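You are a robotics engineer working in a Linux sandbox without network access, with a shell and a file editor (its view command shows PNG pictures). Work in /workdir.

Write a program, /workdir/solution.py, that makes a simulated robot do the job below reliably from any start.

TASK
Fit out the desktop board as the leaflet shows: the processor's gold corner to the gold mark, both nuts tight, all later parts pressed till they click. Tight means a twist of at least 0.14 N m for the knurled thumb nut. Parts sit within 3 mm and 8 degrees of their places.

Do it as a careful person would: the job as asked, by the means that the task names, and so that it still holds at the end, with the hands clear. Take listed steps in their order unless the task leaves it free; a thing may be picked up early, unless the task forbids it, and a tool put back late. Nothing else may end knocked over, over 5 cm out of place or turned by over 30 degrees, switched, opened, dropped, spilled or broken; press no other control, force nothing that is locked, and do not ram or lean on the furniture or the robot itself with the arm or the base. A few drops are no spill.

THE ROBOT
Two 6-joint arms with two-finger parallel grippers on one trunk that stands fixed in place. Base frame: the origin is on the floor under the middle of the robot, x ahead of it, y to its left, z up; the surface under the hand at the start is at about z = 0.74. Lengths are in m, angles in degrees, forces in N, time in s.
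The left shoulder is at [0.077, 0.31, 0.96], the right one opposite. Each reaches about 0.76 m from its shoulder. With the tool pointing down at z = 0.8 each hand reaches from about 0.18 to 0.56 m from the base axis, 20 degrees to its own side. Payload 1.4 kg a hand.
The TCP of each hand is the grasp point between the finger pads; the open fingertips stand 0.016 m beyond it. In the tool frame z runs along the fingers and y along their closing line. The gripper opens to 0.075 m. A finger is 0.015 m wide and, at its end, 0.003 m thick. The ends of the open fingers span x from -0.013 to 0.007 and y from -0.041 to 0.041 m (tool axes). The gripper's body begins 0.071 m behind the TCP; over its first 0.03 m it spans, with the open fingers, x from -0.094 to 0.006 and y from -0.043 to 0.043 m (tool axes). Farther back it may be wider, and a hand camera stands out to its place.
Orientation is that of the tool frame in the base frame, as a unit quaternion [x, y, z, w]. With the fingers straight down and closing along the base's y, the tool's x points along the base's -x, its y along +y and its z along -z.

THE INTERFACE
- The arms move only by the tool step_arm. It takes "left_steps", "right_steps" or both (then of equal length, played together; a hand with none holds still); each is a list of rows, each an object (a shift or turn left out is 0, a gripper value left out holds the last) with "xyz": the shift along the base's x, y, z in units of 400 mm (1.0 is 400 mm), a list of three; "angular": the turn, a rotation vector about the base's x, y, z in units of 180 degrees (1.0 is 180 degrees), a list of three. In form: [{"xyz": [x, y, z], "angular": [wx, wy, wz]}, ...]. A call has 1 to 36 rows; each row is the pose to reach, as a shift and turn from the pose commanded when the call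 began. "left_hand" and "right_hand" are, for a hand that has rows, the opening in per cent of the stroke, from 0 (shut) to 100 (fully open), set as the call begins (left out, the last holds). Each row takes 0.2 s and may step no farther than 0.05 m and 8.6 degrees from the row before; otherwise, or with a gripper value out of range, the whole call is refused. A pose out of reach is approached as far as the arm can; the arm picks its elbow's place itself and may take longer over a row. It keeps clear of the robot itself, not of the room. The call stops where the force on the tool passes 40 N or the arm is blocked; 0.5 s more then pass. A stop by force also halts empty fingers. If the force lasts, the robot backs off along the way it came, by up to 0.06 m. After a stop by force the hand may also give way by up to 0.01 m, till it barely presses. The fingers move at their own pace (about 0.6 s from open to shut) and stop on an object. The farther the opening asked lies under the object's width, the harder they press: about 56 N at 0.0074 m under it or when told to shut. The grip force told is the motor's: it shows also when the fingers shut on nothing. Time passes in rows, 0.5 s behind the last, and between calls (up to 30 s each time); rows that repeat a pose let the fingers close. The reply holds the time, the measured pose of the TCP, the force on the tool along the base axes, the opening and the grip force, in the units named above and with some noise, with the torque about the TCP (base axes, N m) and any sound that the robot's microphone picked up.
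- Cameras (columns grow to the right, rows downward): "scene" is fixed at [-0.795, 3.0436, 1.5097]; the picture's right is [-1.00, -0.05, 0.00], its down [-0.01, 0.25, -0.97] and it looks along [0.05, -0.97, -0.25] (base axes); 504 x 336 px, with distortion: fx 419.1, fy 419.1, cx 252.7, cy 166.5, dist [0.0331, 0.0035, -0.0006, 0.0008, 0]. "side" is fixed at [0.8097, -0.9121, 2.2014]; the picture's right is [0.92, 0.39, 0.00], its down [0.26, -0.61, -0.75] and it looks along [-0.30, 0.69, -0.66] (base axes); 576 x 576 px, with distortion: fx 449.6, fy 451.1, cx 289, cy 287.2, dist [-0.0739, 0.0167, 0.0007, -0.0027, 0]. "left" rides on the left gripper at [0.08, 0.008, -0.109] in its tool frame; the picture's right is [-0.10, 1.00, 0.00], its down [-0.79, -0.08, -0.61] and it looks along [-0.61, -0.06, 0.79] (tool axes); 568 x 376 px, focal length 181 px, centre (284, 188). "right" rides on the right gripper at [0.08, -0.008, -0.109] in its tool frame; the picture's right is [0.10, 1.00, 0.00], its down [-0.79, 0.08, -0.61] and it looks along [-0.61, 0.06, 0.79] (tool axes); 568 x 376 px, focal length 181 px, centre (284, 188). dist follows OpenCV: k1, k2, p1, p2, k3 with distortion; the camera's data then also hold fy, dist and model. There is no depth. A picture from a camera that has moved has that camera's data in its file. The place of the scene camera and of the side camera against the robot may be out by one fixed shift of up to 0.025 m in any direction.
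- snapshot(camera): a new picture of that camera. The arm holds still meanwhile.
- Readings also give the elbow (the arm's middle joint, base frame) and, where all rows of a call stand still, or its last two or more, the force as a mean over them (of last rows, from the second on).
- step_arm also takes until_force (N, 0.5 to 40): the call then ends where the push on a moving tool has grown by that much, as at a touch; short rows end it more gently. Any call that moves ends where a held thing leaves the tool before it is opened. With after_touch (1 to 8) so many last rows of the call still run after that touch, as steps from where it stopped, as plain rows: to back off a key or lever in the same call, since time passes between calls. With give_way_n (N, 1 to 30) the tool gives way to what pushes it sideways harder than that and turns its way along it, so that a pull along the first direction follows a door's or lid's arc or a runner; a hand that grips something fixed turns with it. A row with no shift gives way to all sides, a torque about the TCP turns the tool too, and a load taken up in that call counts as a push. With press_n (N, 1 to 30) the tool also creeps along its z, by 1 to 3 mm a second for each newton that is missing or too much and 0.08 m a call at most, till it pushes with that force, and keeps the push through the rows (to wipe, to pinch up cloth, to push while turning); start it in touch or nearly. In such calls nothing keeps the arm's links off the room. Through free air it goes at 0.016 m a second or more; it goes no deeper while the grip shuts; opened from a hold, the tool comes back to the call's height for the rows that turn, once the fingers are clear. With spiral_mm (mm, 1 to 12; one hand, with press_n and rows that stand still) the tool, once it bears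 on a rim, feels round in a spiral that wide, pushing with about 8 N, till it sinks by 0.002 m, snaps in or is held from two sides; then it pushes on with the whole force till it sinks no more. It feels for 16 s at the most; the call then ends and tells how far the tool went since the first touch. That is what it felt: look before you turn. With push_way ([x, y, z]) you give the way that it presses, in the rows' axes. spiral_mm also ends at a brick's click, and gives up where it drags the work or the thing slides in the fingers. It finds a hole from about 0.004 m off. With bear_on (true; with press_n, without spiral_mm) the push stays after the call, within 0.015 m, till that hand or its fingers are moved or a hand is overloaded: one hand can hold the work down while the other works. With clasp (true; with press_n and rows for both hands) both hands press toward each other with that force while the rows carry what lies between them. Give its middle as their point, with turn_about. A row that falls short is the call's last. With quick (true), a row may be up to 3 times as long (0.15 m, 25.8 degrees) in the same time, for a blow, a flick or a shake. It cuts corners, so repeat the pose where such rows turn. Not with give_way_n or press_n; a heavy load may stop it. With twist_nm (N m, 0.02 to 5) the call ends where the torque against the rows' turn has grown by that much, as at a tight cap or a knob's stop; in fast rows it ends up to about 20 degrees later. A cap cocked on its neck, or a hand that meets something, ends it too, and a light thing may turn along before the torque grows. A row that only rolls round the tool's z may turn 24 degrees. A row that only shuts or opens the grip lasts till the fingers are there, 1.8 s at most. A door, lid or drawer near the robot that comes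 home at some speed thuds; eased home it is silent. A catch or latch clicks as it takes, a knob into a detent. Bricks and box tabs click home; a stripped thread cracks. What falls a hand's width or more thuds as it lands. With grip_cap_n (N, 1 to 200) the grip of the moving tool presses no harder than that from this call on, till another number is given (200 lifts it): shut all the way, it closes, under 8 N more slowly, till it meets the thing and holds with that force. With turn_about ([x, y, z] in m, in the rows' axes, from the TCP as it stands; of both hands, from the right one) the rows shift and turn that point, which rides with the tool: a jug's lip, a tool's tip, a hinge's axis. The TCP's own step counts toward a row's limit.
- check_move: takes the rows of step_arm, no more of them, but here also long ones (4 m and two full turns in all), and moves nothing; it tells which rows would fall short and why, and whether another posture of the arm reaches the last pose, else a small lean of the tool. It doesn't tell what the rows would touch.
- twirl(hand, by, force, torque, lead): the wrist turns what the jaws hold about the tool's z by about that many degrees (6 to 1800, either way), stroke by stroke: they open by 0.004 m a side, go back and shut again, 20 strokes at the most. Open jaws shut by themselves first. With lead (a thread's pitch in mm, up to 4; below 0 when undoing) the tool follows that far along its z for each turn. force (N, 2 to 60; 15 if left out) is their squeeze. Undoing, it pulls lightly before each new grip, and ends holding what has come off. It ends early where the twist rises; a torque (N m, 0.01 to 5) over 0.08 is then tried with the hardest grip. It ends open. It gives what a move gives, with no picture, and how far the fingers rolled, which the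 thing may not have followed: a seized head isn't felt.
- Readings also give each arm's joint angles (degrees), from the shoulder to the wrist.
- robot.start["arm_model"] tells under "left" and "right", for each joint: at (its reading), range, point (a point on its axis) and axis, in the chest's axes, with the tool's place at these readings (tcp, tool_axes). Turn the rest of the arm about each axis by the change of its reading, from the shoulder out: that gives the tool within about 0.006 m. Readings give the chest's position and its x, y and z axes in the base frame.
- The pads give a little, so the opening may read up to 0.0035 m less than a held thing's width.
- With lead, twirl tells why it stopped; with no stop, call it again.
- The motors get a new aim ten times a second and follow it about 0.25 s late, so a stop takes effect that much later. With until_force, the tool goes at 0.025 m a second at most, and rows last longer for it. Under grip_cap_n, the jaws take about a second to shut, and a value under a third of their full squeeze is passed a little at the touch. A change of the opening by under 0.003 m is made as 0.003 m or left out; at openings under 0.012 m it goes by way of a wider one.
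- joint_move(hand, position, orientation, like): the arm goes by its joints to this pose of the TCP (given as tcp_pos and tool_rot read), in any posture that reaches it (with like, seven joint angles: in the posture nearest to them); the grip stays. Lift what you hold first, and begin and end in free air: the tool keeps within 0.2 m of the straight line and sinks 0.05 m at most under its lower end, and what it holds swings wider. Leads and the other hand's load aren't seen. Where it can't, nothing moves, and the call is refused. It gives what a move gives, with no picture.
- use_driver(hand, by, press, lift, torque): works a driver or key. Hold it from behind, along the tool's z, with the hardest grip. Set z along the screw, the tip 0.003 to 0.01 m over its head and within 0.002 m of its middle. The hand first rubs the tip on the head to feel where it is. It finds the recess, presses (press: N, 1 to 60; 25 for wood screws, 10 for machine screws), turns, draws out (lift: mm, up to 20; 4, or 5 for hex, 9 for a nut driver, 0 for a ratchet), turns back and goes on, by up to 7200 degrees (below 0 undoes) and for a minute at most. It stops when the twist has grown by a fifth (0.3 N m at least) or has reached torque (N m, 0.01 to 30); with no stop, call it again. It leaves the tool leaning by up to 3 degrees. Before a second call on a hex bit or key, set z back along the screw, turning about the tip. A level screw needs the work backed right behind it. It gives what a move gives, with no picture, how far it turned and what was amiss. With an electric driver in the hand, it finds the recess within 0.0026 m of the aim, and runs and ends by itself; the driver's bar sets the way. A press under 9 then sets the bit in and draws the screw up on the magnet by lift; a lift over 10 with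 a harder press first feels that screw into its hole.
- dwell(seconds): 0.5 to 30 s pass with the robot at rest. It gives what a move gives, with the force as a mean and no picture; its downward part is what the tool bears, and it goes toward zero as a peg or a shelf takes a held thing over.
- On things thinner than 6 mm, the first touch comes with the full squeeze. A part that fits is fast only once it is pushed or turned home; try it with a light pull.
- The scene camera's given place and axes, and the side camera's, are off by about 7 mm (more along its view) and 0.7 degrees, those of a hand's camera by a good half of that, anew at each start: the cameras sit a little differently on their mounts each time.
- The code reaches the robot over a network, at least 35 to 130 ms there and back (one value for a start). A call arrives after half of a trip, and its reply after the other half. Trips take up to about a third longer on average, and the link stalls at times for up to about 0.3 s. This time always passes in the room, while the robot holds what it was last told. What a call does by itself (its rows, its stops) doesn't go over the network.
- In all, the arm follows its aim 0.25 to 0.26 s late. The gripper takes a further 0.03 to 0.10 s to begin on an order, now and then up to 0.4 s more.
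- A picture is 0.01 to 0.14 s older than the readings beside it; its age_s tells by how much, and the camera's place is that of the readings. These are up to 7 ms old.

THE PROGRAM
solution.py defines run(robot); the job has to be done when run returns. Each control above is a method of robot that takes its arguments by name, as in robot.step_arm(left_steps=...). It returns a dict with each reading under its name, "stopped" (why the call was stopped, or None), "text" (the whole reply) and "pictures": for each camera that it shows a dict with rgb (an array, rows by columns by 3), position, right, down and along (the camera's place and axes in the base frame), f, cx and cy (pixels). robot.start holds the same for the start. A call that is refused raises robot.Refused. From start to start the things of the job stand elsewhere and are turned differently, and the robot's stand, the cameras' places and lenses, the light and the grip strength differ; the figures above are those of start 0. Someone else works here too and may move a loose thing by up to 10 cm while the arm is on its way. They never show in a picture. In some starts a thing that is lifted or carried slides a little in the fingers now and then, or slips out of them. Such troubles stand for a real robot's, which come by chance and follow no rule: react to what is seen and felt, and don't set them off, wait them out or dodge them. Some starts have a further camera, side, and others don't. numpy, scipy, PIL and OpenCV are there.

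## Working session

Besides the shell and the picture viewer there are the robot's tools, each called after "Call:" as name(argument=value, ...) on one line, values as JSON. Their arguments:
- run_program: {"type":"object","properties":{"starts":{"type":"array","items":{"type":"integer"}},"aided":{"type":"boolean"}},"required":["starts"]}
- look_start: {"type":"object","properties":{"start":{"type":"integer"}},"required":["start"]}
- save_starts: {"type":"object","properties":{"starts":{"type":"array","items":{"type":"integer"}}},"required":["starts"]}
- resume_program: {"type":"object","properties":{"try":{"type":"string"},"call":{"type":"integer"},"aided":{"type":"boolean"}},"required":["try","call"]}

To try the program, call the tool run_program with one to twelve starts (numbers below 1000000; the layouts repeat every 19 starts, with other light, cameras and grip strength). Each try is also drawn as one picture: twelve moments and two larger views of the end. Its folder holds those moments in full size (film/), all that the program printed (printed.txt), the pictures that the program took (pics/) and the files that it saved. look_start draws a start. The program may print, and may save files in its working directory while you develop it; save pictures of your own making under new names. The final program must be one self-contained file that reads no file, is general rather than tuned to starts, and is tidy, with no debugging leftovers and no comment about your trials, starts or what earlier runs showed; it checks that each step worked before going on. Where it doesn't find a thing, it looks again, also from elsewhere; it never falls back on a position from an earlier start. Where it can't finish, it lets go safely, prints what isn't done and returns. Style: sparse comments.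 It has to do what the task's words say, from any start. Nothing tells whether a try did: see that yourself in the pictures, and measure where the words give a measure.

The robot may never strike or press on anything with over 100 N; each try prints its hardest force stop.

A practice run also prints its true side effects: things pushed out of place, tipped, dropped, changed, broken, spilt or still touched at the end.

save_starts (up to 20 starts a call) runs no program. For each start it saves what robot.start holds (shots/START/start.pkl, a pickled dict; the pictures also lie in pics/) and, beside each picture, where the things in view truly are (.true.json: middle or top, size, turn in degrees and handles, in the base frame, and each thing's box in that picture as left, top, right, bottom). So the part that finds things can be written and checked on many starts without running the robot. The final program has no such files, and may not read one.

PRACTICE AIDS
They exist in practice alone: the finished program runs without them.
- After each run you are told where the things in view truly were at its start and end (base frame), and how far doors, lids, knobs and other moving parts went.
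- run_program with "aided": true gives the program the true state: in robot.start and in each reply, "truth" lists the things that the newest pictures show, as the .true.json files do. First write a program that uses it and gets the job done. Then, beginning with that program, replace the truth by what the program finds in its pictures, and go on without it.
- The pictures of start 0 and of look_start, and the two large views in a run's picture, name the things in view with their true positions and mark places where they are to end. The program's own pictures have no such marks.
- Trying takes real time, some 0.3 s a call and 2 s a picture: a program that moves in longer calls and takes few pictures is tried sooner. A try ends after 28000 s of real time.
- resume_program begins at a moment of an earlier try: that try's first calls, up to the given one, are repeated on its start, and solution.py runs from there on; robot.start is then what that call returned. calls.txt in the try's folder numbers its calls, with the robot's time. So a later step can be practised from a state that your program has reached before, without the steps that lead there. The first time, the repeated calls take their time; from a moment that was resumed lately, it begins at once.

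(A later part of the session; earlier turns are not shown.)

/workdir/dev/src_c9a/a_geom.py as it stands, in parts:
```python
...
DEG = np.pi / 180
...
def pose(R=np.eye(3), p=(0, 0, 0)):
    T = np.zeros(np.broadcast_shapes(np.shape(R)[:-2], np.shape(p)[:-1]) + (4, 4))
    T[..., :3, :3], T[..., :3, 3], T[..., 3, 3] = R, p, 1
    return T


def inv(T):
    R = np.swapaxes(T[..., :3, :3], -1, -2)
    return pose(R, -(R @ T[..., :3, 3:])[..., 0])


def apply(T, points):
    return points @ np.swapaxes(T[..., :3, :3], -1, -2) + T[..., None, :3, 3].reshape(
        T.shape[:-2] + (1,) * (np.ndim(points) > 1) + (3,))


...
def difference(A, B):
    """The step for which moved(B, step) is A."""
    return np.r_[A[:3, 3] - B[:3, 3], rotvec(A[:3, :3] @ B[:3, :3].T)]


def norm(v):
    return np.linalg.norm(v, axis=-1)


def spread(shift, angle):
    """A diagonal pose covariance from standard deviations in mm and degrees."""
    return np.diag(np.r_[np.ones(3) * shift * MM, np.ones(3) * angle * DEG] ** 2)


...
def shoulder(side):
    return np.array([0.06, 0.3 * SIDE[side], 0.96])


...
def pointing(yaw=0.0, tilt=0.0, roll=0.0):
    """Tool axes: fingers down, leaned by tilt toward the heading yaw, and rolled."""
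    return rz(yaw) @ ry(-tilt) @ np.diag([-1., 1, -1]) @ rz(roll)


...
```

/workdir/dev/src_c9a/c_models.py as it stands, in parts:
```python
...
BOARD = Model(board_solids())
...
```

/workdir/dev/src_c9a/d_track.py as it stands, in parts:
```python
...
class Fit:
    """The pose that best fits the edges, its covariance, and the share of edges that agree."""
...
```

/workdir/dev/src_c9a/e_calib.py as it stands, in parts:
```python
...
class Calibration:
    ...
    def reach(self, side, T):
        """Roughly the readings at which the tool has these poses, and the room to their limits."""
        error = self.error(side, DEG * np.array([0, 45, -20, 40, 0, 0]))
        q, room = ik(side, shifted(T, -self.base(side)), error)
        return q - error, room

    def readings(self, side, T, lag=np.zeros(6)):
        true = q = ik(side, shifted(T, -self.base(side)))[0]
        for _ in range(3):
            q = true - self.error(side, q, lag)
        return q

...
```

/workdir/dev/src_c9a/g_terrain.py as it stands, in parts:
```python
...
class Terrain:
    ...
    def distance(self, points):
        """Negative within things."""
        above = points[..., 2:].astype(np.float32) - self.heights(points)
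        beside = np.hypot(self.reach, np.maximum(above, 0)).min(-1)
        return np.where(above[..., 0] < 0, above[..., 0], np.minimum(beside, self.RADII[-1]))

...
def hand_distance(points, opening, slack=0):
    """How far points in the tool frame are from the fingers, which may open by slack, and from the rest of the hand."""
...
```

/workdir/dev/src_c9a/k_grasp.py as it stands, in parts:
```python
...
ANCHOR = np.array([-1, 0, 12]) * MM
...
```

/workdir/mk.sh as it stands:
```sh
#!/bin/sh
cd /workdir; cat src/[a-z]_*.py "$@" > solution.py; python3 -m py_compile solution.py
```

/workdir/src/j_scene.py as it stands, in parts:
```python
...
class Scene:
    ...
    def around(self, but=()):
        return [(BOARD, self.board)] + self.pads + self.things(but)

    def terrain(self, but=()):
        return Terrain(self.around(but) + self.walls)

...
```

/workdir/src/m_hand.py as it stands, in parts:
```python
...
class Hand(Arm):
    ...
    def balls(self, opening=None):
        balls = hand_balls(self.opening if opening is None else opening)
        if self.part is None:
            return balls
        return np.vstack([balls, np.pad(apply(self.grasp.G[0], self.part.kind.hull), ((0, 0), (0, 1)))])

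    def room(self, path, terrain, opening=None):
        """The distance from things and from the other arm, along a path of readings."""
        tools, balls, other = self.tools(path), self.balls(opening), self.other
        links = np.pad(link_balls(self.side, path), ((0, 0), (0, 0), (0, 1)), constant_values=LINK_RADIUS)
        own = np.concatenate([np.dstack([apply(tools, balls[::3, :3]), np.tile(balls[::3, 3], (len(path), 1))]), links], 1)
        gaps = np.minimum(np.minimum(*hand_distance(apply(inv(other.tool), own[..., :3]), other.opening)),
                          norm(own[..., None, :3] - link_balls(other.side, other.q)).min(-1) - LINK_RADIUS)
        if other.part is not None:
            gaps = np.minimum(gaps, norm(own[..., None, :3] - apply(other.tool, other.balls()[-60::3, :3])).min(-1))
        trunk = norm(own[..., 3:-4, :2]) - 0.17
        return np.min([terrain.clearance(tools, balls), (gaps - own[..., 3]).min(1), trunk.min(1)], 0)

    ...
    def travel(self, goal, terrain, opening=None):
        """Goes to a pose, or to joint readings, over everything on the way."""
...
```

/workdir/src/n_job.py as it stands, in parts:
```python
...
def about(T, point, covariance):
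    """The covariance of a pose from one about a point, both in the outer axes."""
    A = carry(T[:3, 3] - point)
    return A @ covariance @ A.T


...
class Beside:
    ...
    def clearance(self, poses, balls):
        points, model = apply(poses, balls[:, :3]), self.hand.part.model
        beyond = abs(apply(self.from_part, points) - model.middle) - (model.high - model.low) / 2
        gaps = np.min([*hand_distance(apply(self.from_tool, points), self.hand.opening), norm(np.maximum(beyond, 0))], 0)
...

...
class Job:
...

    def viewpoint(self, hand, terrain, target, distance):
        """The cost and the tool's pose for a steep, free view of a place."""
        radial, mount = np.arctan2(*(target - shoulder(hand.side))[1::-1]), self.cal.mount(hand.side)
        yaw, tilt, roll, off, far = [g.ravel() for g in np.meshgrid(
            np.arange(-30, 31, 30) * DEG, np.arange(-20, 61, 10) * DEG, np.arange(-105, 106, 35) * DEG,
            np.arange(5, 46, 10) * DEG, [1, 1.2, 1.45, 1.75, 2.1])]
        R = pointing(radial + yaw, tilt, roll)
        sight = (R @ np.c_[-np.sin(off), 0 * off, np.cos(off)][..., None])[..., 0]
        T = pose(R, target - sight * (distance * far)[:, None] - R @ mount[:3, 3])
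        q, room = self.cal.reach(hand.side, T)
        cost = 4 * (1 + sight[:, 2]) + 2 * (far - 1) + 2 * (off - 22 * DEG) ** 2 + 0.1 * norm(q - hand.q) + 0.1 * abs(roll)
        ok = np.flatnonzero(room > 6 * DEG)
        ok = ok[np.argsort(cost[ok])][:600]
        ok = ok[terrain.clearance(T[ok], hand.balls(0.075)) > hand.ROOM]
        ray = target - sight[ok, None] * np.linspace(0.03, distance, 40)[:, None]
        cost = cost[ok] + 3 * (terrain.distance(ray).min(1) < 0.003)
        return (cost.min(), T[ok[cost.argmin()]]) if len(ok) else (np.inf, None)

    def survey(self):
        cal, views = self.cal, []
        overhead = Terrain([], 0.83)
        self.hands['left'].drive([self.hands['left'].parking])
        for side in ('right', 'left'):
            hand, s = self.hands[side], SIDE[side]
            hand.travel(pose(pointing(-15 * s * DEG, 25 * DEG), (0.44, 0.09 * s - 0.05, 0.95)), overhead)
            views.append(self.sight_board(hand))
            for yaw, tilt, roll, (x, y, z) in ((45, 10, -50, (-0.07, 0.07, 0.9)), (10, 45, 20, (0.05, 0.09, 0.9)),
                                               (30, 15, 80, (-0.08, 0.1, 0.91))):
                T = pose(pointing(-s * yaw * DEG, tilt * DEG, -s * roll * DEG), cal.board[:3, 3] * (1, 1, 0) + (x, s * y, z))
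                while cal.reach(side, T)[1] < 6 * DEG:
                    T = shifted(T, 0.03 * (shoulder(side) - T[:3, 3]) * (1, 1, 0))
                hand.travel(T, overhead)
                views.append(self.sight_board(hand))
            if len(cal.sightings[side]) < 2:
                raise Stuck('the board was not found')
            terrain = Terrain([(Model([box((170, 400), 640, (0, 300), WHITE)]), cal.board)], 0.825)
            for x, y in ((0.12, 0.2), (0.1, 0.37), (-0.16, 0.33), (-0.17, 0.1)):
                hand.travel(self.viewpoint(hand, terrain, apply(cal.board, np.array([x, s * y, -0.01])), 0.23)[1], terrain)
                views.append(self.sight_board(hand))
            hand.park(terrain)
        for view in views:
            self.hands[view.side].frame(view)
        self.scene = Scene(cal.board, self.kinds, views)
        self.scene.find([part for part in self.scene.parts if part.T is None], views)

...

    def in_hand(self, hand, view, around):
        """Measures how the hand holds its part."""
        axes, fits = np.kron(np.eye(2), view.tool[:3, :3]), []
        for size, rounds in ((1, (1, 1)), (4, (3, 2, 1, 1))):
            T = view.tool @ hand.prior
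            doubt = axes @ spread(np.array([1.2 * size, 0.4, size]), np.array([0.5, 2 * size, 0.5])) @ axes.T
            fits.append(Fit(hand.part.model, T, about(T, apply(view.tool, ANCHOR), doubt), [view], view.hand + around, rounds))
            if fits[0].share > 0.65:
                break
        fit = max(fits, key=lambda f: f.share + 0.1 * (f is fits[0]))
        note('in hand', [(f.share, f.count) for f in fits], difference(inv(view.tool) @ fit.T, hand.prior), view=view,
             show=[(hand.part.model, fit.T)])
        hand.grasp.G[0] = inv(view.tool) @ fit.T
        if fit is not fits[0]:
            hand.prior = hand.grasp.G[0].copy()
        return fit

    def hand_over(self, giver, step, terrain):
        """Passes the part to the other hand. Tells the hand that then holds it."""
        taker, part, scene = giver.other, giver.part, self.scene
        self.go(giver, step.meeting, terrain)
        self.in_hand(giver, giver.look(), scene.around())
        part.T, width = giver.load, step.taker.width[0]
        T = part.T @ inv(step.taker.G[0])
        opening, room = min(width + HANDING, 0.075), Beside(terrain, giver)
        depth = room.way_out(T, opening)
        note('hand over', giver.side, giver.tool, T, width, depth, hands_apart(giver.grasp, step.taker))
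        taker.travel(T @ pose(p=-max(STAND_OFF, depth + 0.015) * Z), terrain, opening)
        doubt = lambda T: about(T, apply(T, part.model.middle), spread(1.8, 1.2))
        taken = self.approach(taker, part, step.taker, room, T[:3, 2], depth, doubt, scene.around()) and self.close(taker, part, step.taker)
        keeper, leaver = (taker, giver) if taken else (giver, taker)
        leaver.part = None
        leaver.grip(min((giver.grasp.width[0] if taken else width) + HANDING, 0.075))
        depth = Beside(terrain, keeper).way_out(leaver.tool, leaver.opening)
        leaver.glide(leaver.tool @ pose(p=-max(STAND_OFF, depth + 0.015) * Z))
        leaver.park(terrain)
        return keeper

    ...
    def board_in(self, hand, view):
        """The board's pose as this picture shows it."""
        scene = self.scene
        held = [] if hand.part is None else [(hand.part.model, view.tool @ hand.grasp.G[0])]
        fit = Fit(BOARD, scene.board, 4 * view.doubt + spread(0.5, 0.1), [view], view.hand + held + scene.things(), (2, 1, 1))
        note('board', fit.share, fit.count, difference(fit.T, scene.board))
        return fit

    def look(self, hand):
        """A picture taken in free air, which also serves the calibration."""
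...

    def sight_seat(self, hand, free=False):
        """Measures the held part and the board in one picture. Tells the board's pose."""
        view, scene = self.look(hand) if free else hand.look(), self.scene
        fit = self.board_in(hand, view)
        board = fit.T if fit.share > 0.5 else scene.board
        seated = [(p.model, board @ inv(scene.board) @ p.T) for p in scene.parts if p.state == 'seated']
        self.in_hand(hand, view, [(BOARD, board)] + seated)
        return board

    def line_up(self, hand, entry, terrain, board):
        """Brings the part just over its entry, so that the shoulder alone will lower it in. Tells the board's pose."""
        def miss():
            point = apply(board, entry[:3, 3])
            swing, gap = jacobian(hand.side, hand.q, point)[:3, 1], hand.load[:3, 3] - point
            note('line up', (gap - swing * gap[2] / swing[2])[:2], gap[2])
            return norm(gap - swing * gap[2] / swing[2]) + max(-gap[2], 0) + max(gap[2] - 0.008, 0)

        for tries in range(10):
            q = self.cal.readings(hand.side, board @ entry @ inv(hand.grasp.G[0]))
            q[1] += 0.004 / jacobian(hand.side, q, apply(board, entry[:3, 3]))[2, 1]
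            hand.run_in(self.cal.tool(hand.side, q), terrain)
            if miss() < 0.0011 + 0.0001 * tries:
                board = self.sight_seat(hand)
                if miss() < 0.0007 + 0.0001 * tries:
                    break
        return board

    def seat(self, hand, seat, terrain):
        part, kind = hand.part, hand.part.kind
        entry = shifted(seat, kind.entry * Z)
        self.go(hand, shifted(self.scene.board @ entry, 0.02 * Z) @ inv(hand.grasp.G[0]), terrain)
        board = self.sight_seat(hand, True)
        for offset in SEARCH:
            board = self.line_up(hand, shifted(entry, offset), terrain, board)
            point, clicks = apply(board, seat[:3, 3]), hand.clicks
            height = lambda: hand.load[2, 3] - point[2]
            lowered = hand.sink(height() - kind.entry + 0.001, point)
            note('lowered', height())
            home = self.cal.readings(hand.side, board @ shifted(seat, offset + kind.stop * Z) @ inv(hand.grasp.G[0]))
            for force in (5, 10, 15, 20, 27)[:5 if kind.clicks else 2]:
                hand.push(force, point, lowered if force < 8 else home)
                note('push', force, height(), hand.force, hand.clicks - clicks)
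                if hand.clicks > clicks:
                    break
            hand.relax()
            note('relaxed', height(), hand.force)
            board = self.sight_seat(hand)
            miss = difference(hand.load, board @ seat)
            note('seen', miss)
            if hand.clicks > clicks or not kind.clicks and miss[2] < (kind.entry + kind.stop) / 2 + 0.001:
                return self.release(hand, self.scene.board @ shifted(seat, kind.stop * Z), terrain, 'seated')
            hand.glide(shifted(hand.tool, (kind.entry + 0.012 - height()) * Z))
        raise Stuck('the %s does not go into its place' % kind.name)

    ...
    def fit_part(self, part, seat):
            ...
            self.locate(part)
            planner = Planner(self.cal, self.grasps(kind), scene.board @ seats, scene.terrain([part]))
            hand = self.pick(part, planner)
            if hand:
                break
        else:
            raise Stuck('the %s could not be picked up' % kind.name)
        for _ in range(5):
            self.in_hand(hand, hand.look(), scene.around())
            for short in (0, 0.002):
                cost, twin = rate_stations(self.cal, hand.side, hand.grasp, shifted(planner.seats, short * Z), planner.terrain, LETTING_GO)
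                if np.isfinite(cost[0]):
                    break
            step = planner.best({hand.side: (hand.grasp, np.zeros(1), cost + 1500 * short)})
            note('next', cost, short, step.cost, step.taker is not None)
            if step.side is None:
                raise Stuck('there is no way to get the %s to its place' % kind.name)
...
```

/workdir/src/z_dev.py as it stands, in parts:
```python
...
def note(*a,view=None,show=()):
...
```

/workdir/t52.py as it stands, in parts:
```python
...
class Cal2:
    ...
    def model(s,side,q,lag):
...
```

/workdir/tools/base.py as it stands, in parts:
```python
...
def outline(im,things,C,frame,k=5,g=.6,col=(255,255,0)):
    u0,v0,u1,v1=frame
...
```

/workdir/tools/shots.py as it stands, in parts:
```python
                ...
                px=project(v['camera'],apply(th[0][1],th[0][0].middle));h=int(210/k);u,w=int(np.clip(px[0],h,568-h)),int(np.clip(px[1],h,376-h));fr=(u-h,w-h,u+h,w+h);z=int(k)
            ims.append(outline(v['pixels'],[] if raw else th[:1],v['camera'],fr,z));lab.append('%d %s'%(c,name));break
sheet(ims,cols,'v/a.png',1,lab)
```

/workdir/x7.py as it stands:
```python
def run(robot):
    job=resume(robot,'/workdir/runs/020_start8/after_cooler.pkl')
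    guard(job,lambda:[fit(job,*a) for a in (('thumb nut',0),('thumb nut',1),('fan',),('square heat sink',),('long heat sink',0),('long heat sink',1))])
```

View /workdir/v/a.png

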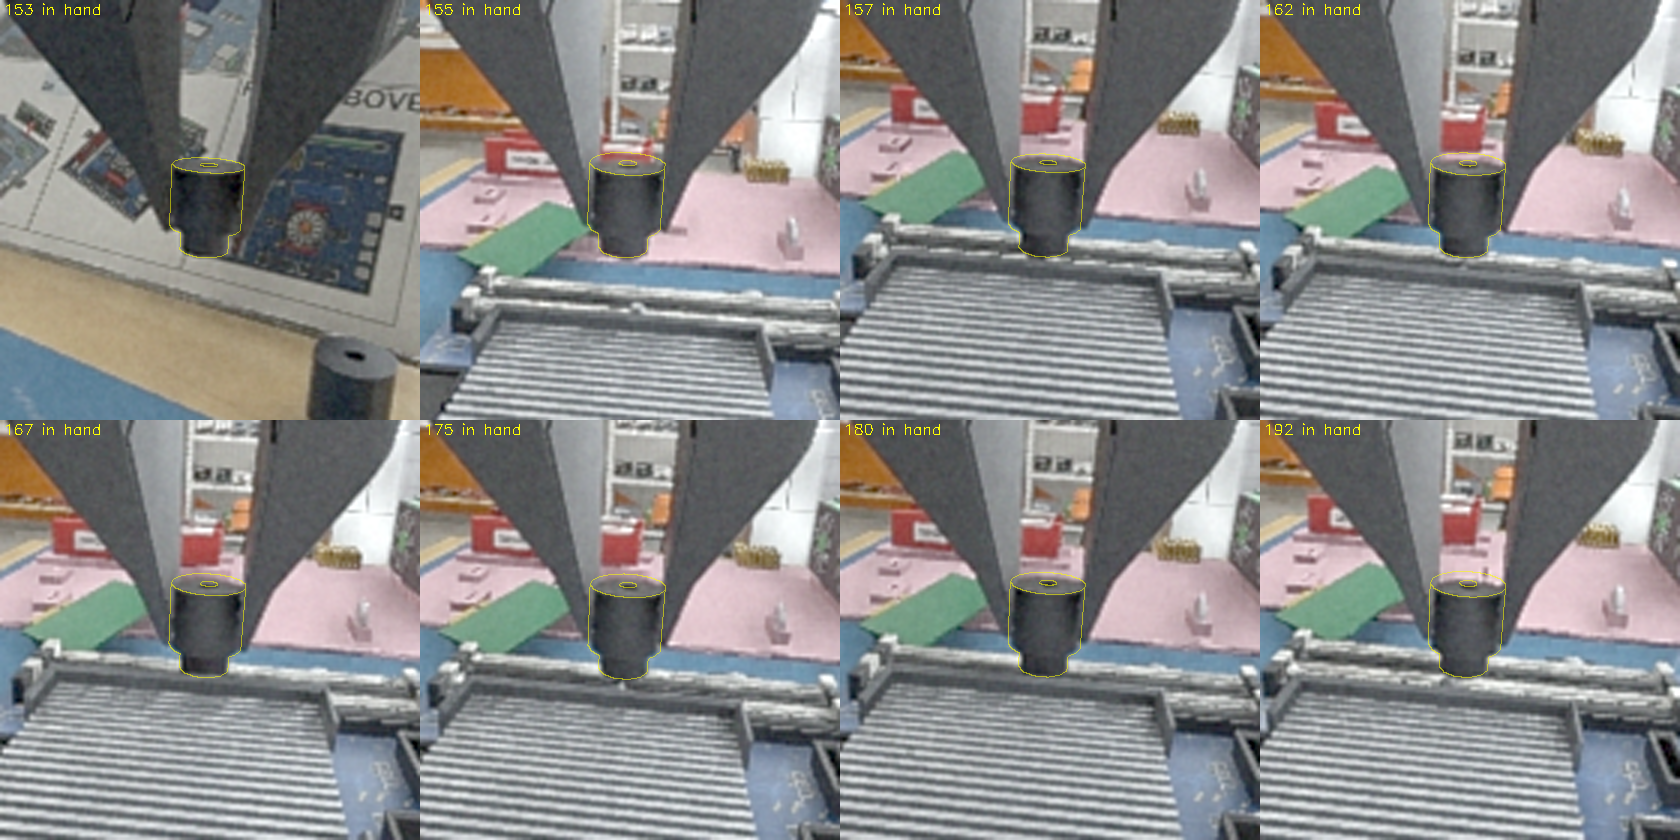

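```bash
cd /workdir && python - <<'E'
import re
s=open('src/n_job.py').read()
a=s.index('    def viewpoint(self');b=s.index('    def survey(self')
s=s[:a]+'''    def viewpoint(self, hand, terrain, target, distance, holder=None):
        """The cost and the tool's pose for a free view of a place: a steep one, or one across the holder's own."""
        radial, mount = np.arctan2(*(target - shoulder(hand.side))[1::-1]), self.cal.mount(hand.side)
        yaw, tilt, roll, off, far = [g.ravel() for g in np.meshgrid(
            np.arange(-45, 46, 22.5) * DEG, np.arange(-20, 71, 10) * DEG, np.arange(-105, 106, 35) * DEG,
            np.arange(5, 46, 10) * DEG, [1, 1.2, 1.45, 1.75, 2.1])]
        R = pointing(radial + yaw, tilt, roll)
        sight = (R @ np.c_[-np.sin(off), 0 * off, np.cos(off)][..., None])[..., 0]
        T = pose(R, target - sight * (distance * far)[:, None] - R @ mount[:3, 3])
        q, room = self.cal.reach(hand.side, T)
        cost = 2 * (far - 1) + 2 * (off - 22 * DEG) ** 2 + 0.1 * norm(q - hand.q) + 0.1 * abs(roll)
        if holder is None:
            cost += 4 * (1 + sight[:, 2])
            marks = target[None]
        else:
            own = target - (holder.tool @ self.cal.mount(holder.side))[:3, 3]
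            cost += 4 * (sight @ own / norm(own)) ** 2 + 3 * (sight[:, 2] + 0.7) ** 2
            marks = apply(holder.load, holder.part.kind.skin.points[::40])
        ok = np.flatnonzero(room > 6 * DEG)
        ok = ok[np.argsort(cost[ok])][:900]
        ok = ok[terrain.clearance(T[ok], hand.balls(0.075)) > hand.ROOM]
        if holder is not None and len(ok):
            ok = ok[hand.room(q[ok], terrain, 0.075, 0.02) > hand.ROOM]
        ok = ok[:300]
        ray = marks[:, None] - sight[ok, None, None] * np.geomspace(0.03 if holder is None else 0.004, distance, 30)[:, None]
        hidden = terrain.distance(ray).min(2) < (0.003 if holder is None else 0)
        if holder is not None:
            hidden |= np.minimum(*hand_distance(apply(inv(holder.tool), ray), holder.opening)).min(2) < 0
        cost = cost[ok] + (3 if holder is None else 6) * hidden.mean(1)
        return (cost.min(), T[ok[cost.argmin()]]) if len(ok) else (np.inf, None)

'''+s[b:]
a=s.index('    def in_hand(self');b=s.index('    def hand_over(self')
s=s[:a]+'''    def in_hand(self, hand, views, around):
        """Measures how the hand holds its part. The first view is its own."""
        tool, fits = views[0].tool, []
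        axes = np.kron(np.eye(2), tool[:3, :3])
        for size, rounds in ((len(views), (2, 1, 1)[-1 - len(views):]), (4, (3, 2, 1, 1))):
            doubt = axes @ spread(np.array([1.2 * size, 0.4, size]), np.array([0.5, 2 * size, 0.5])) @ axes.T
            T = tool @ hand.prior
            fits.append(Fit(hand.part.model, T, about(T, apply(tool, ANCHOR), doubt), views, lambda v: v.hand + around, rounds))
            if fits[0].share > 0.65:
                break
        fit = max(fits, key=lambda f: f.share + 0.1 * (f is fits[0]))
        for view in views: note('in hand', [(f.share, f.count) for f in fits], difference(inv(tool) @ fit.T, hand.prior), view=view, show=[(hand.part.model, fit.T)])
        hand.grasp.G[0] = inv(tool) @ fit.T
        if fit is not fits[0] or len(views) > 1 and fit.share > 0.6:
            hand.prior = hand.grasp.G[0].copy()
        return fit

'''+s[b:]
s=s.replace("self.in_hand(giver, giver.look(), scene.around())","self.in_hand(giver, [giver.look()], scene.around())").replace("self.in_hand(hand, hand.look(), scene.around())","self.in_hand(hand, [hand.look()], scene.around())")
s=s.replace('''        held = [] if hand.part is None else [(hand.part.model, view.tool @ hand.grasp.G[0])]
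''','''        held = [(h.part.model, h.load) for h in self.hands.values() if h.part is not None]
''')
a=s.index('    def sight_seat(self');b=s.index('    def line_up(self')
s=s[:a]+'''    def watch(self, holder, terrain):
        """Sets the free hand where its camera shows the held part from another side."""
        hand = holder.other
        target = apply(holder.load, holder.part.model.middle) - 0.015 * Z
        cost, T = self.viewpoint(hand, terrain, target, 0.13 + 0.5 * holder.part.kind.radius, holder)
        note('watch', cost, T)
        self.watching = None
        if T is not None:
            hand.travel(T, terrain, 0.075)
            view = self.look(hand)
            fit = self.board_in(hand, view)
            if fit.share > 0.5 and fit.count > 80:
                self.watching = inv(fit.T) @ view.camera

    def side_views(self, hand, board):
        """The watching hand's picture, if there is one, placed to agree with this pose of the board."""
        if self.watching is None:
            return []
        view = hand.other.look()
        view.camera = board @ self.watching
        return [view]

    def sight_seat(self, hand, free=False):
        """Measures the held part and the board together. Tells the board's pose."""
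        view, scene = self.look(hand) if free else hand.look(), self.scene
        fit = self.board_in(hand, view)
        board = fit.T if fit.share > 0.5 else scene.board
        seated = [(p.model, board @ inv(scene.board) @ p.T) for p in scene.parts if p.state == 'seated']
        self.in_hand(hand, [view] + self.side_views(hand, board), [(BOARD, board)] + seated)
        return board

'''+s[b:]
s=s.replace('''        board = self.sight_seat(hand, True)
''','''        self.watch(hand, terrain)
        board = self.sight_seat(hand, True)
''')
open('src/n_job.py','w').write(s)
s=open('src/m_hand.py').read()
s=s.replace('''    def room(self, path, terrain, opening=None):
        """The distance from things and from the other arm, along a path of readings."""''','''    def room(self, path, terrain, opening=None, berth=0):
        """The distance from things and, less a berth, from the other arm, along a path of readings."""''')
s=s.replace("(gaps - own[..., 3]).min(1), trunk","(gaps - own[..., 3]).min(1) - berth, trunk")
open('src/m_hand.py','w').write(s)
E
./mk.sh x7.py; python -c "import solution"
```

```text
(no output)
```

Call:
resume_program(try="020_start8", call=141)

```text
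start 8: the program ran to its end; ended at 1263 s after 493 calls; force stops 0; side effects: desktop fan is still touched; picture: runs/031_start8/film.png
truly, at the start (base frame, m): desktop processor middle [0.324, -0.253, 0.756], turned -84.0 degrees; socket frame middle [0.344, -0.379, 0.757], turned -84.0 degrees; finned cooler middle [0.536, -0.275, 0.757], turned -92.0 degrees; knurled thumb nut middle [0.686, -0.194, 0.752], turned 50.0 degrees; knurled thumb nut middle [0.69, -0.238, 0.752], turned -10.0 degrees; cooler fan middle [0.623, -0.277, 0.747], turned 28.0 degrees; red memory stick middle [0.388, 0.341, 0.763], turned -90.0 degrees; red memory stick middle [0.388, 0.295, 0.763], turned -90.0 degrees; stick drive middle [0.405, -0.261, 0.755], turned -84.0 degrees; drive heat sink middle [0.42, -0.37, 0.758], turned -84.0 degrees; long heat sink middle [0.566, -0.425, 0.747], turned 40.0 degrees; long heat sink middle [0.326, 0.063, 0.747], turned -1.0 degrees; square heat sink middle [0.556, 0.361, 0.752], turned 0.0 degrees; twin fan video card middle [0.601, 0.261, 0.781], turned -90.0 degrees; fast network card middle [0.401, 0.151, 0.748], turned 60.0 degrees; wireless module middle [0.421, 0.391, 0.744], turned -159.0 degrees
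truly, at the end (base frame, m): desktop processor middle [0.464, -0.04, 0.76], turned -90.0 degrees; socket frame middle [0.464, -0.04, 0.758], turned -90.0 degrees; finned cooler middle [0.464, -0.04, 0.781], turned 90.0 degrees; knurled thumb nut middle [0.464, 0.018, 0.784], turned 83.0 degrees; knurled thumb nut middle [0.464, -0.098, 0.784], turned -27.0 degrees; cooler fan middle [0.465, -0.039, 0.817], turned 90.0 degrees; red memory stick middle [0.388, 0.341, 0.763], turned -90.0 degrees; red memory stick middle [0.388, 0.295, 0.763], turned -90.0 degrees; stick drive middle [0.405, -0.261, 0.755], turned -84.0 degrees; drive heat sink middle [0.42, -0.37, 0.758], turned -84.0 degrees; long heat sink middle [0.566, -0.425, 0.747], turned 40.0 degrees; long heat sink middle [0.326, 0.063, 0.747], turned -1.0 degrees; square heat sink middle [0.556, 0.361, 0.752], turned 0.0 degrees; clock cell middle [0.542, 0.179, 0.755], turned -90.0 degrees; twin fan video card middle [0.601, 0.261, 0.781], turned -90.0 degrees; fast network card middle [0.401, 0.151, 0.748], turned 60.0 degrees
EXC Stuck('the fan does not go into its place') [634, 1263.2]
```

```bash
cd /workdir; sed -i 's/^    if a\[0\]==.run.: return RUNS.append(a\[1:\])/&/' src/z_dev.py; cat n.sh; ./n.sh 031 | grep -v " board " | uniq | awk '!/stroke / || NR%9==0' | cut -c1-130 | head -150
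```

```text
#!/bin/sh
# n.sh RUN from to : notes between calls
awk -v a=${2:-0} -v b=${3:-99999} '$1+0>=a && $1+0<=b || !($1+0)' /workdir/runs/$1*/notes.txt | cut -d' ' -f1,3- | sed 's/  */ /g; s/\[ /[/g' | cut -c1-170
144 examine thumb nut ((0.94 118 0.56) (0.72 79 0.55) (0.32 46 0.42) (0.41 69 0.38))
144 pick thumb nut right 0.76 at[680 -196 758] z[0.57 0.31 -0.76] y[-0.49 0.87 -0. ] 19.5mm 35.5mm 25.3mm False
146 again 0.96 112 [2. -1.4 1.6 -0.2 0.1 0.2]
147 arrive [5.4 1.6 -1.8]mm
149 again 0.86 116 [-2.9 1.2 -0.9 0.1 -0.2 -0.4]
150 arrive [1.6 0.9 0.6]mm
152 again 0.87 124 [0.5 -1.4 -0.3 0.3 0.1 -0.2]
153 arrive [2.4 0.2 -0.5]mm
155 again 0.87 121 [0.5 -0.7 0. 0.1 0. -0.1]
156 arrive [2. 0.6 -0. ]mm
158 again 0.86 119 [-0.8 -0.4 0.2 0. -0.2 0.1]
159 arrive [-3.1 -1.1 0.7]mm
161 again 0.91 127 [0.8 0.2 -0.3 0. -0. -0. ]
162 arrive [0.3 -0.2 1.1]mm
163 shut 17.9mm [19.5]mm 51
165 in hand ((0.64 86) (0.74 84)) [-0.8 0. 0.5 -0.1 -0.1 0.1]
165 next [0.15] 0 0.15 False
166 watch 4.13 at[468 95 825] z[0.63 -0.44 -0.64] y[-0.66 0.14 -0.74]
170 in hand ((0.75 150)) [-0.8 0.4 1.1 0. 0.8 -0.3]
171 line up [-1.1 0.3]mm 3.7mm
172 line up [-2.5 -0.3]mm 3.8mm
173 line up [0.4 -0.3]mm 3.9mm
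175 in hand ((0.78 140)) [-0.5 -0.5 -0.2 0.2 -0.8 0.1]
175 line up [1.7 -2.1]mm 5.1mm
176 line up [0.8 -0.1]mm 4.7mm
178 in hand ((0.79 148)) [-0. -0.1 0.1 -0.1 -0.4 0.3]
178 line up [0.6 -0.3]mm 4.6mm
179 lowered 13.5mm
180 push 5 12.1mm [-1. -0.8 6. ] 0
181 push 10 10.1mm [1.2 -0.5 14.8] 0
182 relaxed 13.3mm [-2. -1.6 2.5]
184 in hand ((0.74 116)) [0.4 -0.3 -0.3 0.1 1. 0.1]
184 seen [1.5 -0.1 14.3 -0.4 0.1 -0.3]
186 line up [-0. -0.1]mm 4.6mm
188 in hand ((0.63 109) (0.55 95)) [-0.2 0.2 0.4 0.1 3.8 0.3]
188 line up [0.5 -0.5]mm 4.0mm
189 lowered 13.7mm
190 push 5 12.3mm [1. 1. 5.] 0
191 push 10 9.9mm [1.8 -2.2 15.7] 0
192 relaxed 13.4mm [-2.3 -1.9 1.8]
194 in hand ((0.65 98)) [0.8 -0.4 -2. 0.1 7.2 0.1]
194 seen [1.7 -1.2 14.7 -6.6 0.1 -0.6]
196 line up [-0.3 1.5]mm 3.5mm
197 line up [-0.5 0.3]mm 4.1mm
199 in hand ((0.52 83) (0.53 84)) [-0.2 -0.2 0.4 -0.1 2.7 0.3]
199 line up [-0.4 1.1]mm 3.3mm
200 line up [1. -1.2]mm 2.0mm
201 line up [0.3 -0. ]mm 4.7mm
203 in hand ((0.41 54) (0.41 54)) [-3.1 -0. -0. 0.1 2.7 0. ]
203 line up [-0.8 1.2]mm 7.1mm
204 line up [-0.4 -0.1]mm 4.3mm
206 in hand ((0.41 56) (0.45 59)) [-2.2 -0.3 -1.3 0.1 6.9 -0.1]
206 line up [-0.2 -1.7]mm 5.1mm
207 line up [1.1 0.8]mm 4.8mm
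209 in hand ((0.40 48) (0.41 50)) [-1.8 -0.1 0.4 -0. 3.3 0.1]
209 line up [-0.5 3.9]mm 4.1mm
210 line up [0.2 0.6]mm 3.2mm
212 in hand ((0.42 54) (0.42 51)) [-2.6 0. 0.6 0. -0.2 0. ]
212 line up [1.1 -0.5]mm 2.6mm
213 lowered 15.5mm
214 push 5 14.3mm [1.1 -0.4 5.4] 0
215 push 10 12.0mm [-5.9 -5.7 13.2] 0
216 relaxed 15.8mm [1.1 -1.1 1. ]
218 in hand ((0.32 36) (0.40 52)) [-0.5 -0. 0.9 0.1 1.9 0.1]
218 seen [4.6 -1. 14.8 0.8 -0.4 -0.3]
220 line up [0.2 0.2]mm 4.2mm
222 in hand ((0.38 50) (0.31 45)) [-1.4 -0.5 0.9 -0. 4.1 0.2]
222 line up [0.9 0.5]mm 3.7mm
223 line up [0.3 -0.2]mm 3.8mm
225 in hand ((0.40 57) (0.43 61)) [-2.4 0.1 -1.9 -0. 9.3 0. ]
225 line up [-1.3 -2.5]mm 7.2mm
226 line up [0.6 2.9]mm 10.6mm
227 line up [2.7 2.9]mm 12.6mm
228 line up [1.1 1.2]mm 12.1mm
229 line up [2. 2.4]mm 13.8mm
230 line up [0.3 1.1]mm 12.6mm
231 line up [1.4 1.1]mm 12.3mm
232 line up [1.9 1.4]mm 12.9mm
233 line up [1. 0.8]mm 13.3mm
234 lowered 27.4mm
235 push 5 26.2mm [-4. 0.7 18.9] 0
236 push 10 18.3mm [-5.3 3.5 29.2] 0
237 relaxed 21.8mm [-1.1 3.1 10.6]
239 in hand ((0.48 56) (0.47 60)) [-2.4 -0.1 0.5 0. -2.8 -0. ]
239 seen [6.7 9.3 22. 10.5 -3. -1.4]
241 line up [0.4 -4.1]mm 0.3mm
242 line up [-0.5 -3.1]mm 0.4mm
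243 line up [-3. -2.8]mm 0.6mm
244 line up [-2.4 -1. ]mm 0.6mm
245 line up [-2.1 -1. ]mm 0.7mm
246 line up [-1.1 -0.4]mm 1.0mm
248 in hand ((0.40 62) (0.40 56)) [-1.1 -0.2 -0.6 0. 0.1 -0.1]
248 line up [1.8 -5.3]mm 0.6mm
249 line up [0.3 -0.6]mm 1.6mm
251 in hand ((0.42 41) (0.39 49)) [0.8 0.1 -1.4 0.1 -0.1 0.1]
251 line up [0.5 -2.5]mm 0.3mm
252 line up [-1.5 -0.7]mm 0.6mm
254 in hand ((0.33 43) (0.39 51)) [-0.3 -0. 0.3 0. 2.3 0.1]
254 line up [-1.3 1.9]mm 0.8mm
255 line up [0. -0.8]mm 0.1mm
257 in hand ((0.43 46) (0.45 55)) [-2.9 -0.1 0.5 -0.1 4.2 0. ]
257 line up [-0.6 0.2]mm 1.7mm
258 lowered 10.7mm
259 push 5 9.6mm [2.9 -1.5 8.8] 0
260 push 10 7.3mm [-1. -3.1 19.5] 0
261 relaxed 11.3mm [-1.2 -2.5 5.2]
263 in hand ((0.31 27) (0.52 45)) [3.4 0.1 3.3 -0.1 6.3 -0.1]
263 seen [0.5 0.9 4.5 -2.4 0. -0.9]
265 strokes left 15 at[456 19 792] z[0.64 -0.08 -0.77] y[0.13 0.99 0. ]
292 stroke [2.5 -3.3 1. ]mm 19.0mm 96 8.00 2.14
319 stroke [2.1 -4.6 2. ]mm 18.7mm 97 5.00 4.55
339 saved after_thumb_nut cpu 16
342 examine thumb nut ((0.79 95 0.60) (0.97 118 0.59) (0.43 79 0.47) (0.47 77 0.48))
342 pick thumb nut right 0.76 at[682 -240 759] z[0.6 0.23 -0.76] y[-0.37 0.93 -0. ] 19.5mm 35.5mm 22.8mm False
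345 again 0.82 118 [0.2 -3.8 0. -0.4 0.1 0.1]
346 arrive [3.6 0.1 -0.4]mm
348 again 0.84 118 [2. 4. 1.1 0. 0.1 1. ]
349 arrive [2.8 0.5 1.4]mm
351 again 0.84 126 [0. -2.9 0.5 -0.1 0. -0.1]
352 arrive [0.3 -0.8 1.1]mm
353 shut 18.2mm [19.5]mm 51
355 in hand ((0.80 97)) [0.1 0. -0.1 -0.1 -0.8 0. ]
355 next [0.14] 0 0.14 False
356 watch inf None
357 in hand ((0.67 89)) [0.7 -0.1 0.2 0.1 0.5 -0.1]
358 line up [0.9 0.2]mm 2.9mm
359 in hand ((0.73 100)) [1. -0.1 -0.1 0.2 0.3 -0.1]
359 line up [-0.4 -1.1]mm 2.6mm
360 line up [-0.2 -0.9]mm 4.2mm
361 in hand ((0.77 96)) [0.5 -0.1 0.4 0.1 0.3 -0.1]
361 line up [0. -0.2]mm 4.3mm
362 lowered 14.2mm
363 push 5 13.6mm [1. 1.3 5.6] 0
364 push 10 11.1mm [4.8 0.1 12.8] 0
365 relaxed 14.0mm [-3.5 -0.3 1.7]
366 in hand ((0.73 96)) [0.7 -0.3 0.3 -0.1 0.6 -0.2]
366 seen [0.6 0.4 14.2 -0. -0.1 0.2]
368 line up [-0. 0.1]mm -0.1mm
369 in hand ((0.80 104)) [0.6 -0.1 0.4 0.2 0.5 -0.1]
369 line up [-0.9 0.8]mm -0.6mm
370 line up [0.1 -0.6]mm 4.4mm
371 in hand ((0.72 88)) [0.6 -0. 0.3 0.2 0.3 -0.1]
371 line up [-0.1 -0.6]mm 4.5mm
372 lowered 14.4mm
373 push 5 13.3mm [0.6 0.4 3.5] 0
374 push 10 10.8mm [5.9 0.5 13.7] 0
375 relaxed 13.6mm [-0.9 0.2 0.1]
376 in hand ((0.70 94)) [0.6 0.2 0.3 0.3 0.4 -0. ]
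376 seen [0.3 -0.3 14.2 0.6 -0. -0.2]
378 line up [0.5 -0.2]mm 3.5mm
```

```bash
cd /workdir && ./n.sh 031 378 | grep -v " board " | grep -v "line up" | uniq | awk '!/stroke / || NR%6==0' | cut -c1-130 | head -90; python - <<'E'
import re
s=open('tools/shots.py').read()
s=s.replace("ims.append(outline(v['pixels'],[] if raw else th[:1],v['camera'],fr,z));lab.append('%d %s'%(c,name));break","ims.append(outline(v['pixels'],[] if raw else th[:1],v['camera'],fr,z));lab.append('%d %s'%(c,name))")
open('tools/shots.py','w').write(s)
E
python tools/shots.py 031 4 3 178 184 194 203
```

```text
379 in hand ((0.74 95)) [0.7 -0.1 0.2 0. 0.6 -0. ]
381 in hand ((0.75 98)) [0.6 -0.2 0.3 0. 0.2 -0.1]
384 in hand ((0.73 94)) [0.6 0. 0.3 0.3 0.4 -0.1]
385 lowered 15.6mm
386 push 5 13.2mm [1.7 1. 4.6] 0
387 push 10 10.5mm [-2.4 -0.6 11.5] 0
388 relaxed 13.4mm [-2.1 0.9 0.3]
389 in hand ((0.71 94)) [0.7 0.1 0.3 0.2 0.6 -0.1]
389 seen [1.3 0.3 14.2 -0. -0.3 -0.1]
392 in hand ((0.75 98)) [0.6 0.1 0.3 0.2 0.6 -0. ]
394 in hand ((0.75 93)) [0.7 -0.1 0.2 0.1 0.5 -0.1]
395 lowered 14.8mm
396 push 5 12.1mm [4.2 2.1 2.5] 0
397 push 10 1.4mm [1.4 1.6 10. ] 0
398 relaxed 3.8mm [1.1 0.1 0.2]
399 in hand ((0.61 78) (0.69 97)) [-0.8 0.2 0.2 0. -3.7 0.1]
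399 seen [-1.9 2.8 5.6 3.8 2.2 0.3]
401 strokes right 15 at[468 -106 792] z[-0.28 0.58 -0.77] y[-0.9 -0.44 -0. ]
422 stroke [1.1 3.1 0.1]mm 18.9mm 96 13.00 1.59
440 stroke [0.7 3.3 -0.1]mm 18.7mm 96 12.00 3.19
458 stroke [0.5 2.8 -0.1]mm 17.9mm 95 20 4.78
464 !! stopped in row 19 (right hand): the torque grew by the amount asked
468 !! stopped in row 10 (right hand): the torque grew by the amount asked
471 strokes left 15 at[456 19 792] z[0.64 -0.08 -0.77] y[0.13 0.99 0. ]
477 !! stopped in row 3 (left hand): the torque grew by the amount asked
481 !! stopped in row 6 (left hand): the torque grew by the amount asked
484 saved after_thumb_nut1 cpu 27
487 examine fan ((0.96 416 0.91))
487 pick fan right 0.49 at[618 -281 760] z[0.37 0.19 -0.91] y[-0.46 0.89 -0. ] 58.0mm 74.0mm 16.1mm False
489 again 0.87 379 [0. -0.3 -1.4 0.2 -0.1 0.6]
490 arrive [1.9 2.9 0. ]mm
492 again 0.87 378 [0.4 0.6 -0.4 0.2 -0.1 -0.1]
493 arrive [-1. 0.9 0.8]mm
494 shut 57.1mm [58.]mm 51
496 in hand ((0.82 357)) [-2.2 -0.1 0.8 0.2 0.1 0. ]
496 next [0.12] 0 0.12 False
497 watch inf None
498 in hand ((0.86 292)) [-2.5 -0.1 0.7 0.3 -0.4 -0. ]
505 in hand ((0.72 246)) [-1.3 -0. 0.1 0. 0.9 -0.3]
507 in hand ((0.81 272)) [-2.2 -0. 0.6 0.1 0.2 -0.1]
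509 in hand ((0.87 236)) [-2.1 -0.1 0.1 0.3 -0.4 0. ]
510 lowered 4.0mm
511 push 5 3.3mm [-3.9 -2.4 5.1] 0
512 push 10 1.1mm [-4. -2.6 11.4] 0
513 push 15 -0.3mm [-0.9 -1. 17.2] 0
514 push 20 -2.5mm [-0.1 -1.1 23.9] 0
517 push 27 1.9mm [-0.7 -0.5 6.3] 0
518 relaxed 4.1mm [7.4 3.8 0.4]
519 in hand ((0.77 266)) [-1. 0. -0.1 -0.2 1.5 0.1]
519 seen [0.5 -2. 4.1 -1.5 -0.2 -0.4]
528 in hand ((0.85 294)) [-1.5 -0. -0.1 0.1 1. 0. ]
530 in hand ((0.85 288)) [-2.1 -0. 0.5 0. 0.8 -0.1]
532 in hand ((0.79 270)) [-1.4 -0.1 -0.2 0.1 0.9 0.1]
534 in hand ((0.74 254)) [-1.6 -0.1 -0. 0.1 0.8 0. ]
535 lowered 2.9mm
536 push 5 2.2mm [-2.5 -2.1 3.3] 0
537 push 10 -2.3mm [0.1 -0.9 10.4] 0
538 push 15 -3.6mm [1.3 -0.2 17.8] 0
539 push 20 -5.7mm [0.7 0.2 21.5] 0
540 !! heard: snap
542 push 27 -2.2mm [-1.7 -1.1 5. ] 0
543 relaxed -0.8mm [-1.4 -0.3 -0.9]
544 in hand ((0.79 199)) [-1.5 0. 0.1 -0.1 2. -0. ]
544 seen [-0.4 0.5 -0.3 -0.9 0. -0.2]
546 !! heard: pop
547 in hand ((0.76 263)) [-1.7 -0. 0.1 0. 1.7 -0.1]
550 in hand ((0.76 264)) [-1.6 -0.1 -0. 0. 1.6 0.1]
551 lowered 3.8mm
552 push 5 3.0mm [-2.9 -1.3 5. ] 0
553 push 10 0.9mm [-0.2 0.7 12. ] 0
554 push 15 -0.7mm [-0.8 0.1 18.6] 0
555 push 20 -2.0mm [-4.2 -2.1 22.9] 0
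558 push 27 -0.1mm [-3.3 -1.8 0.4] 0
559 relaxed 1.2mm [-2. -0.8 -0.3]
560 in hand ((0.78 249)) [-2.2 -0.2 -1.2 1.1 1.3 -0.7]
560 seen [1.8 0.4 2.7 0.1 -1.8 0. ]
563 in hand ((0.78 271)) [-2.4 -0.1 -0.6 1.2 1.9 -0.9]
565 in hand ((0.78 273)) [-2.4 -0.1 -0.5 1.3 2. -0.9]
567 in hand ((0.80 271)) [-2.5 -0.1 -0.4 1.3 1.9 -1.1]
568 lowered 3.0mm
569 push 5 2.2mm [1.5 -0.3 5. ] 0
570 push 10 -1.4mm [1.3 -0.5 7.6] 0
571 push 15 -3.0mm [-1. 0.1 15.6] 0
572 push 20 -4.4mm [-1.5 -1.6 21.8] 0
575 push 27 -0.4mm [-1.9 -2.2 5.2] 0
576 relaxed 1.1mm [-3.3 -0.4 -0.3]
577 in hand ((0.50 155) (0.86 230)) [-2.2 -0.2 -1. 1.3 1.7 -0.8]
577 seen [-0.6 0.4 1.6 0.1 -0.5 0. ]
580 in hand ((0.80 280)) [-0. -0. 0.2 0.4 0.3 -0.2]
581 lowered 5.8mm
```

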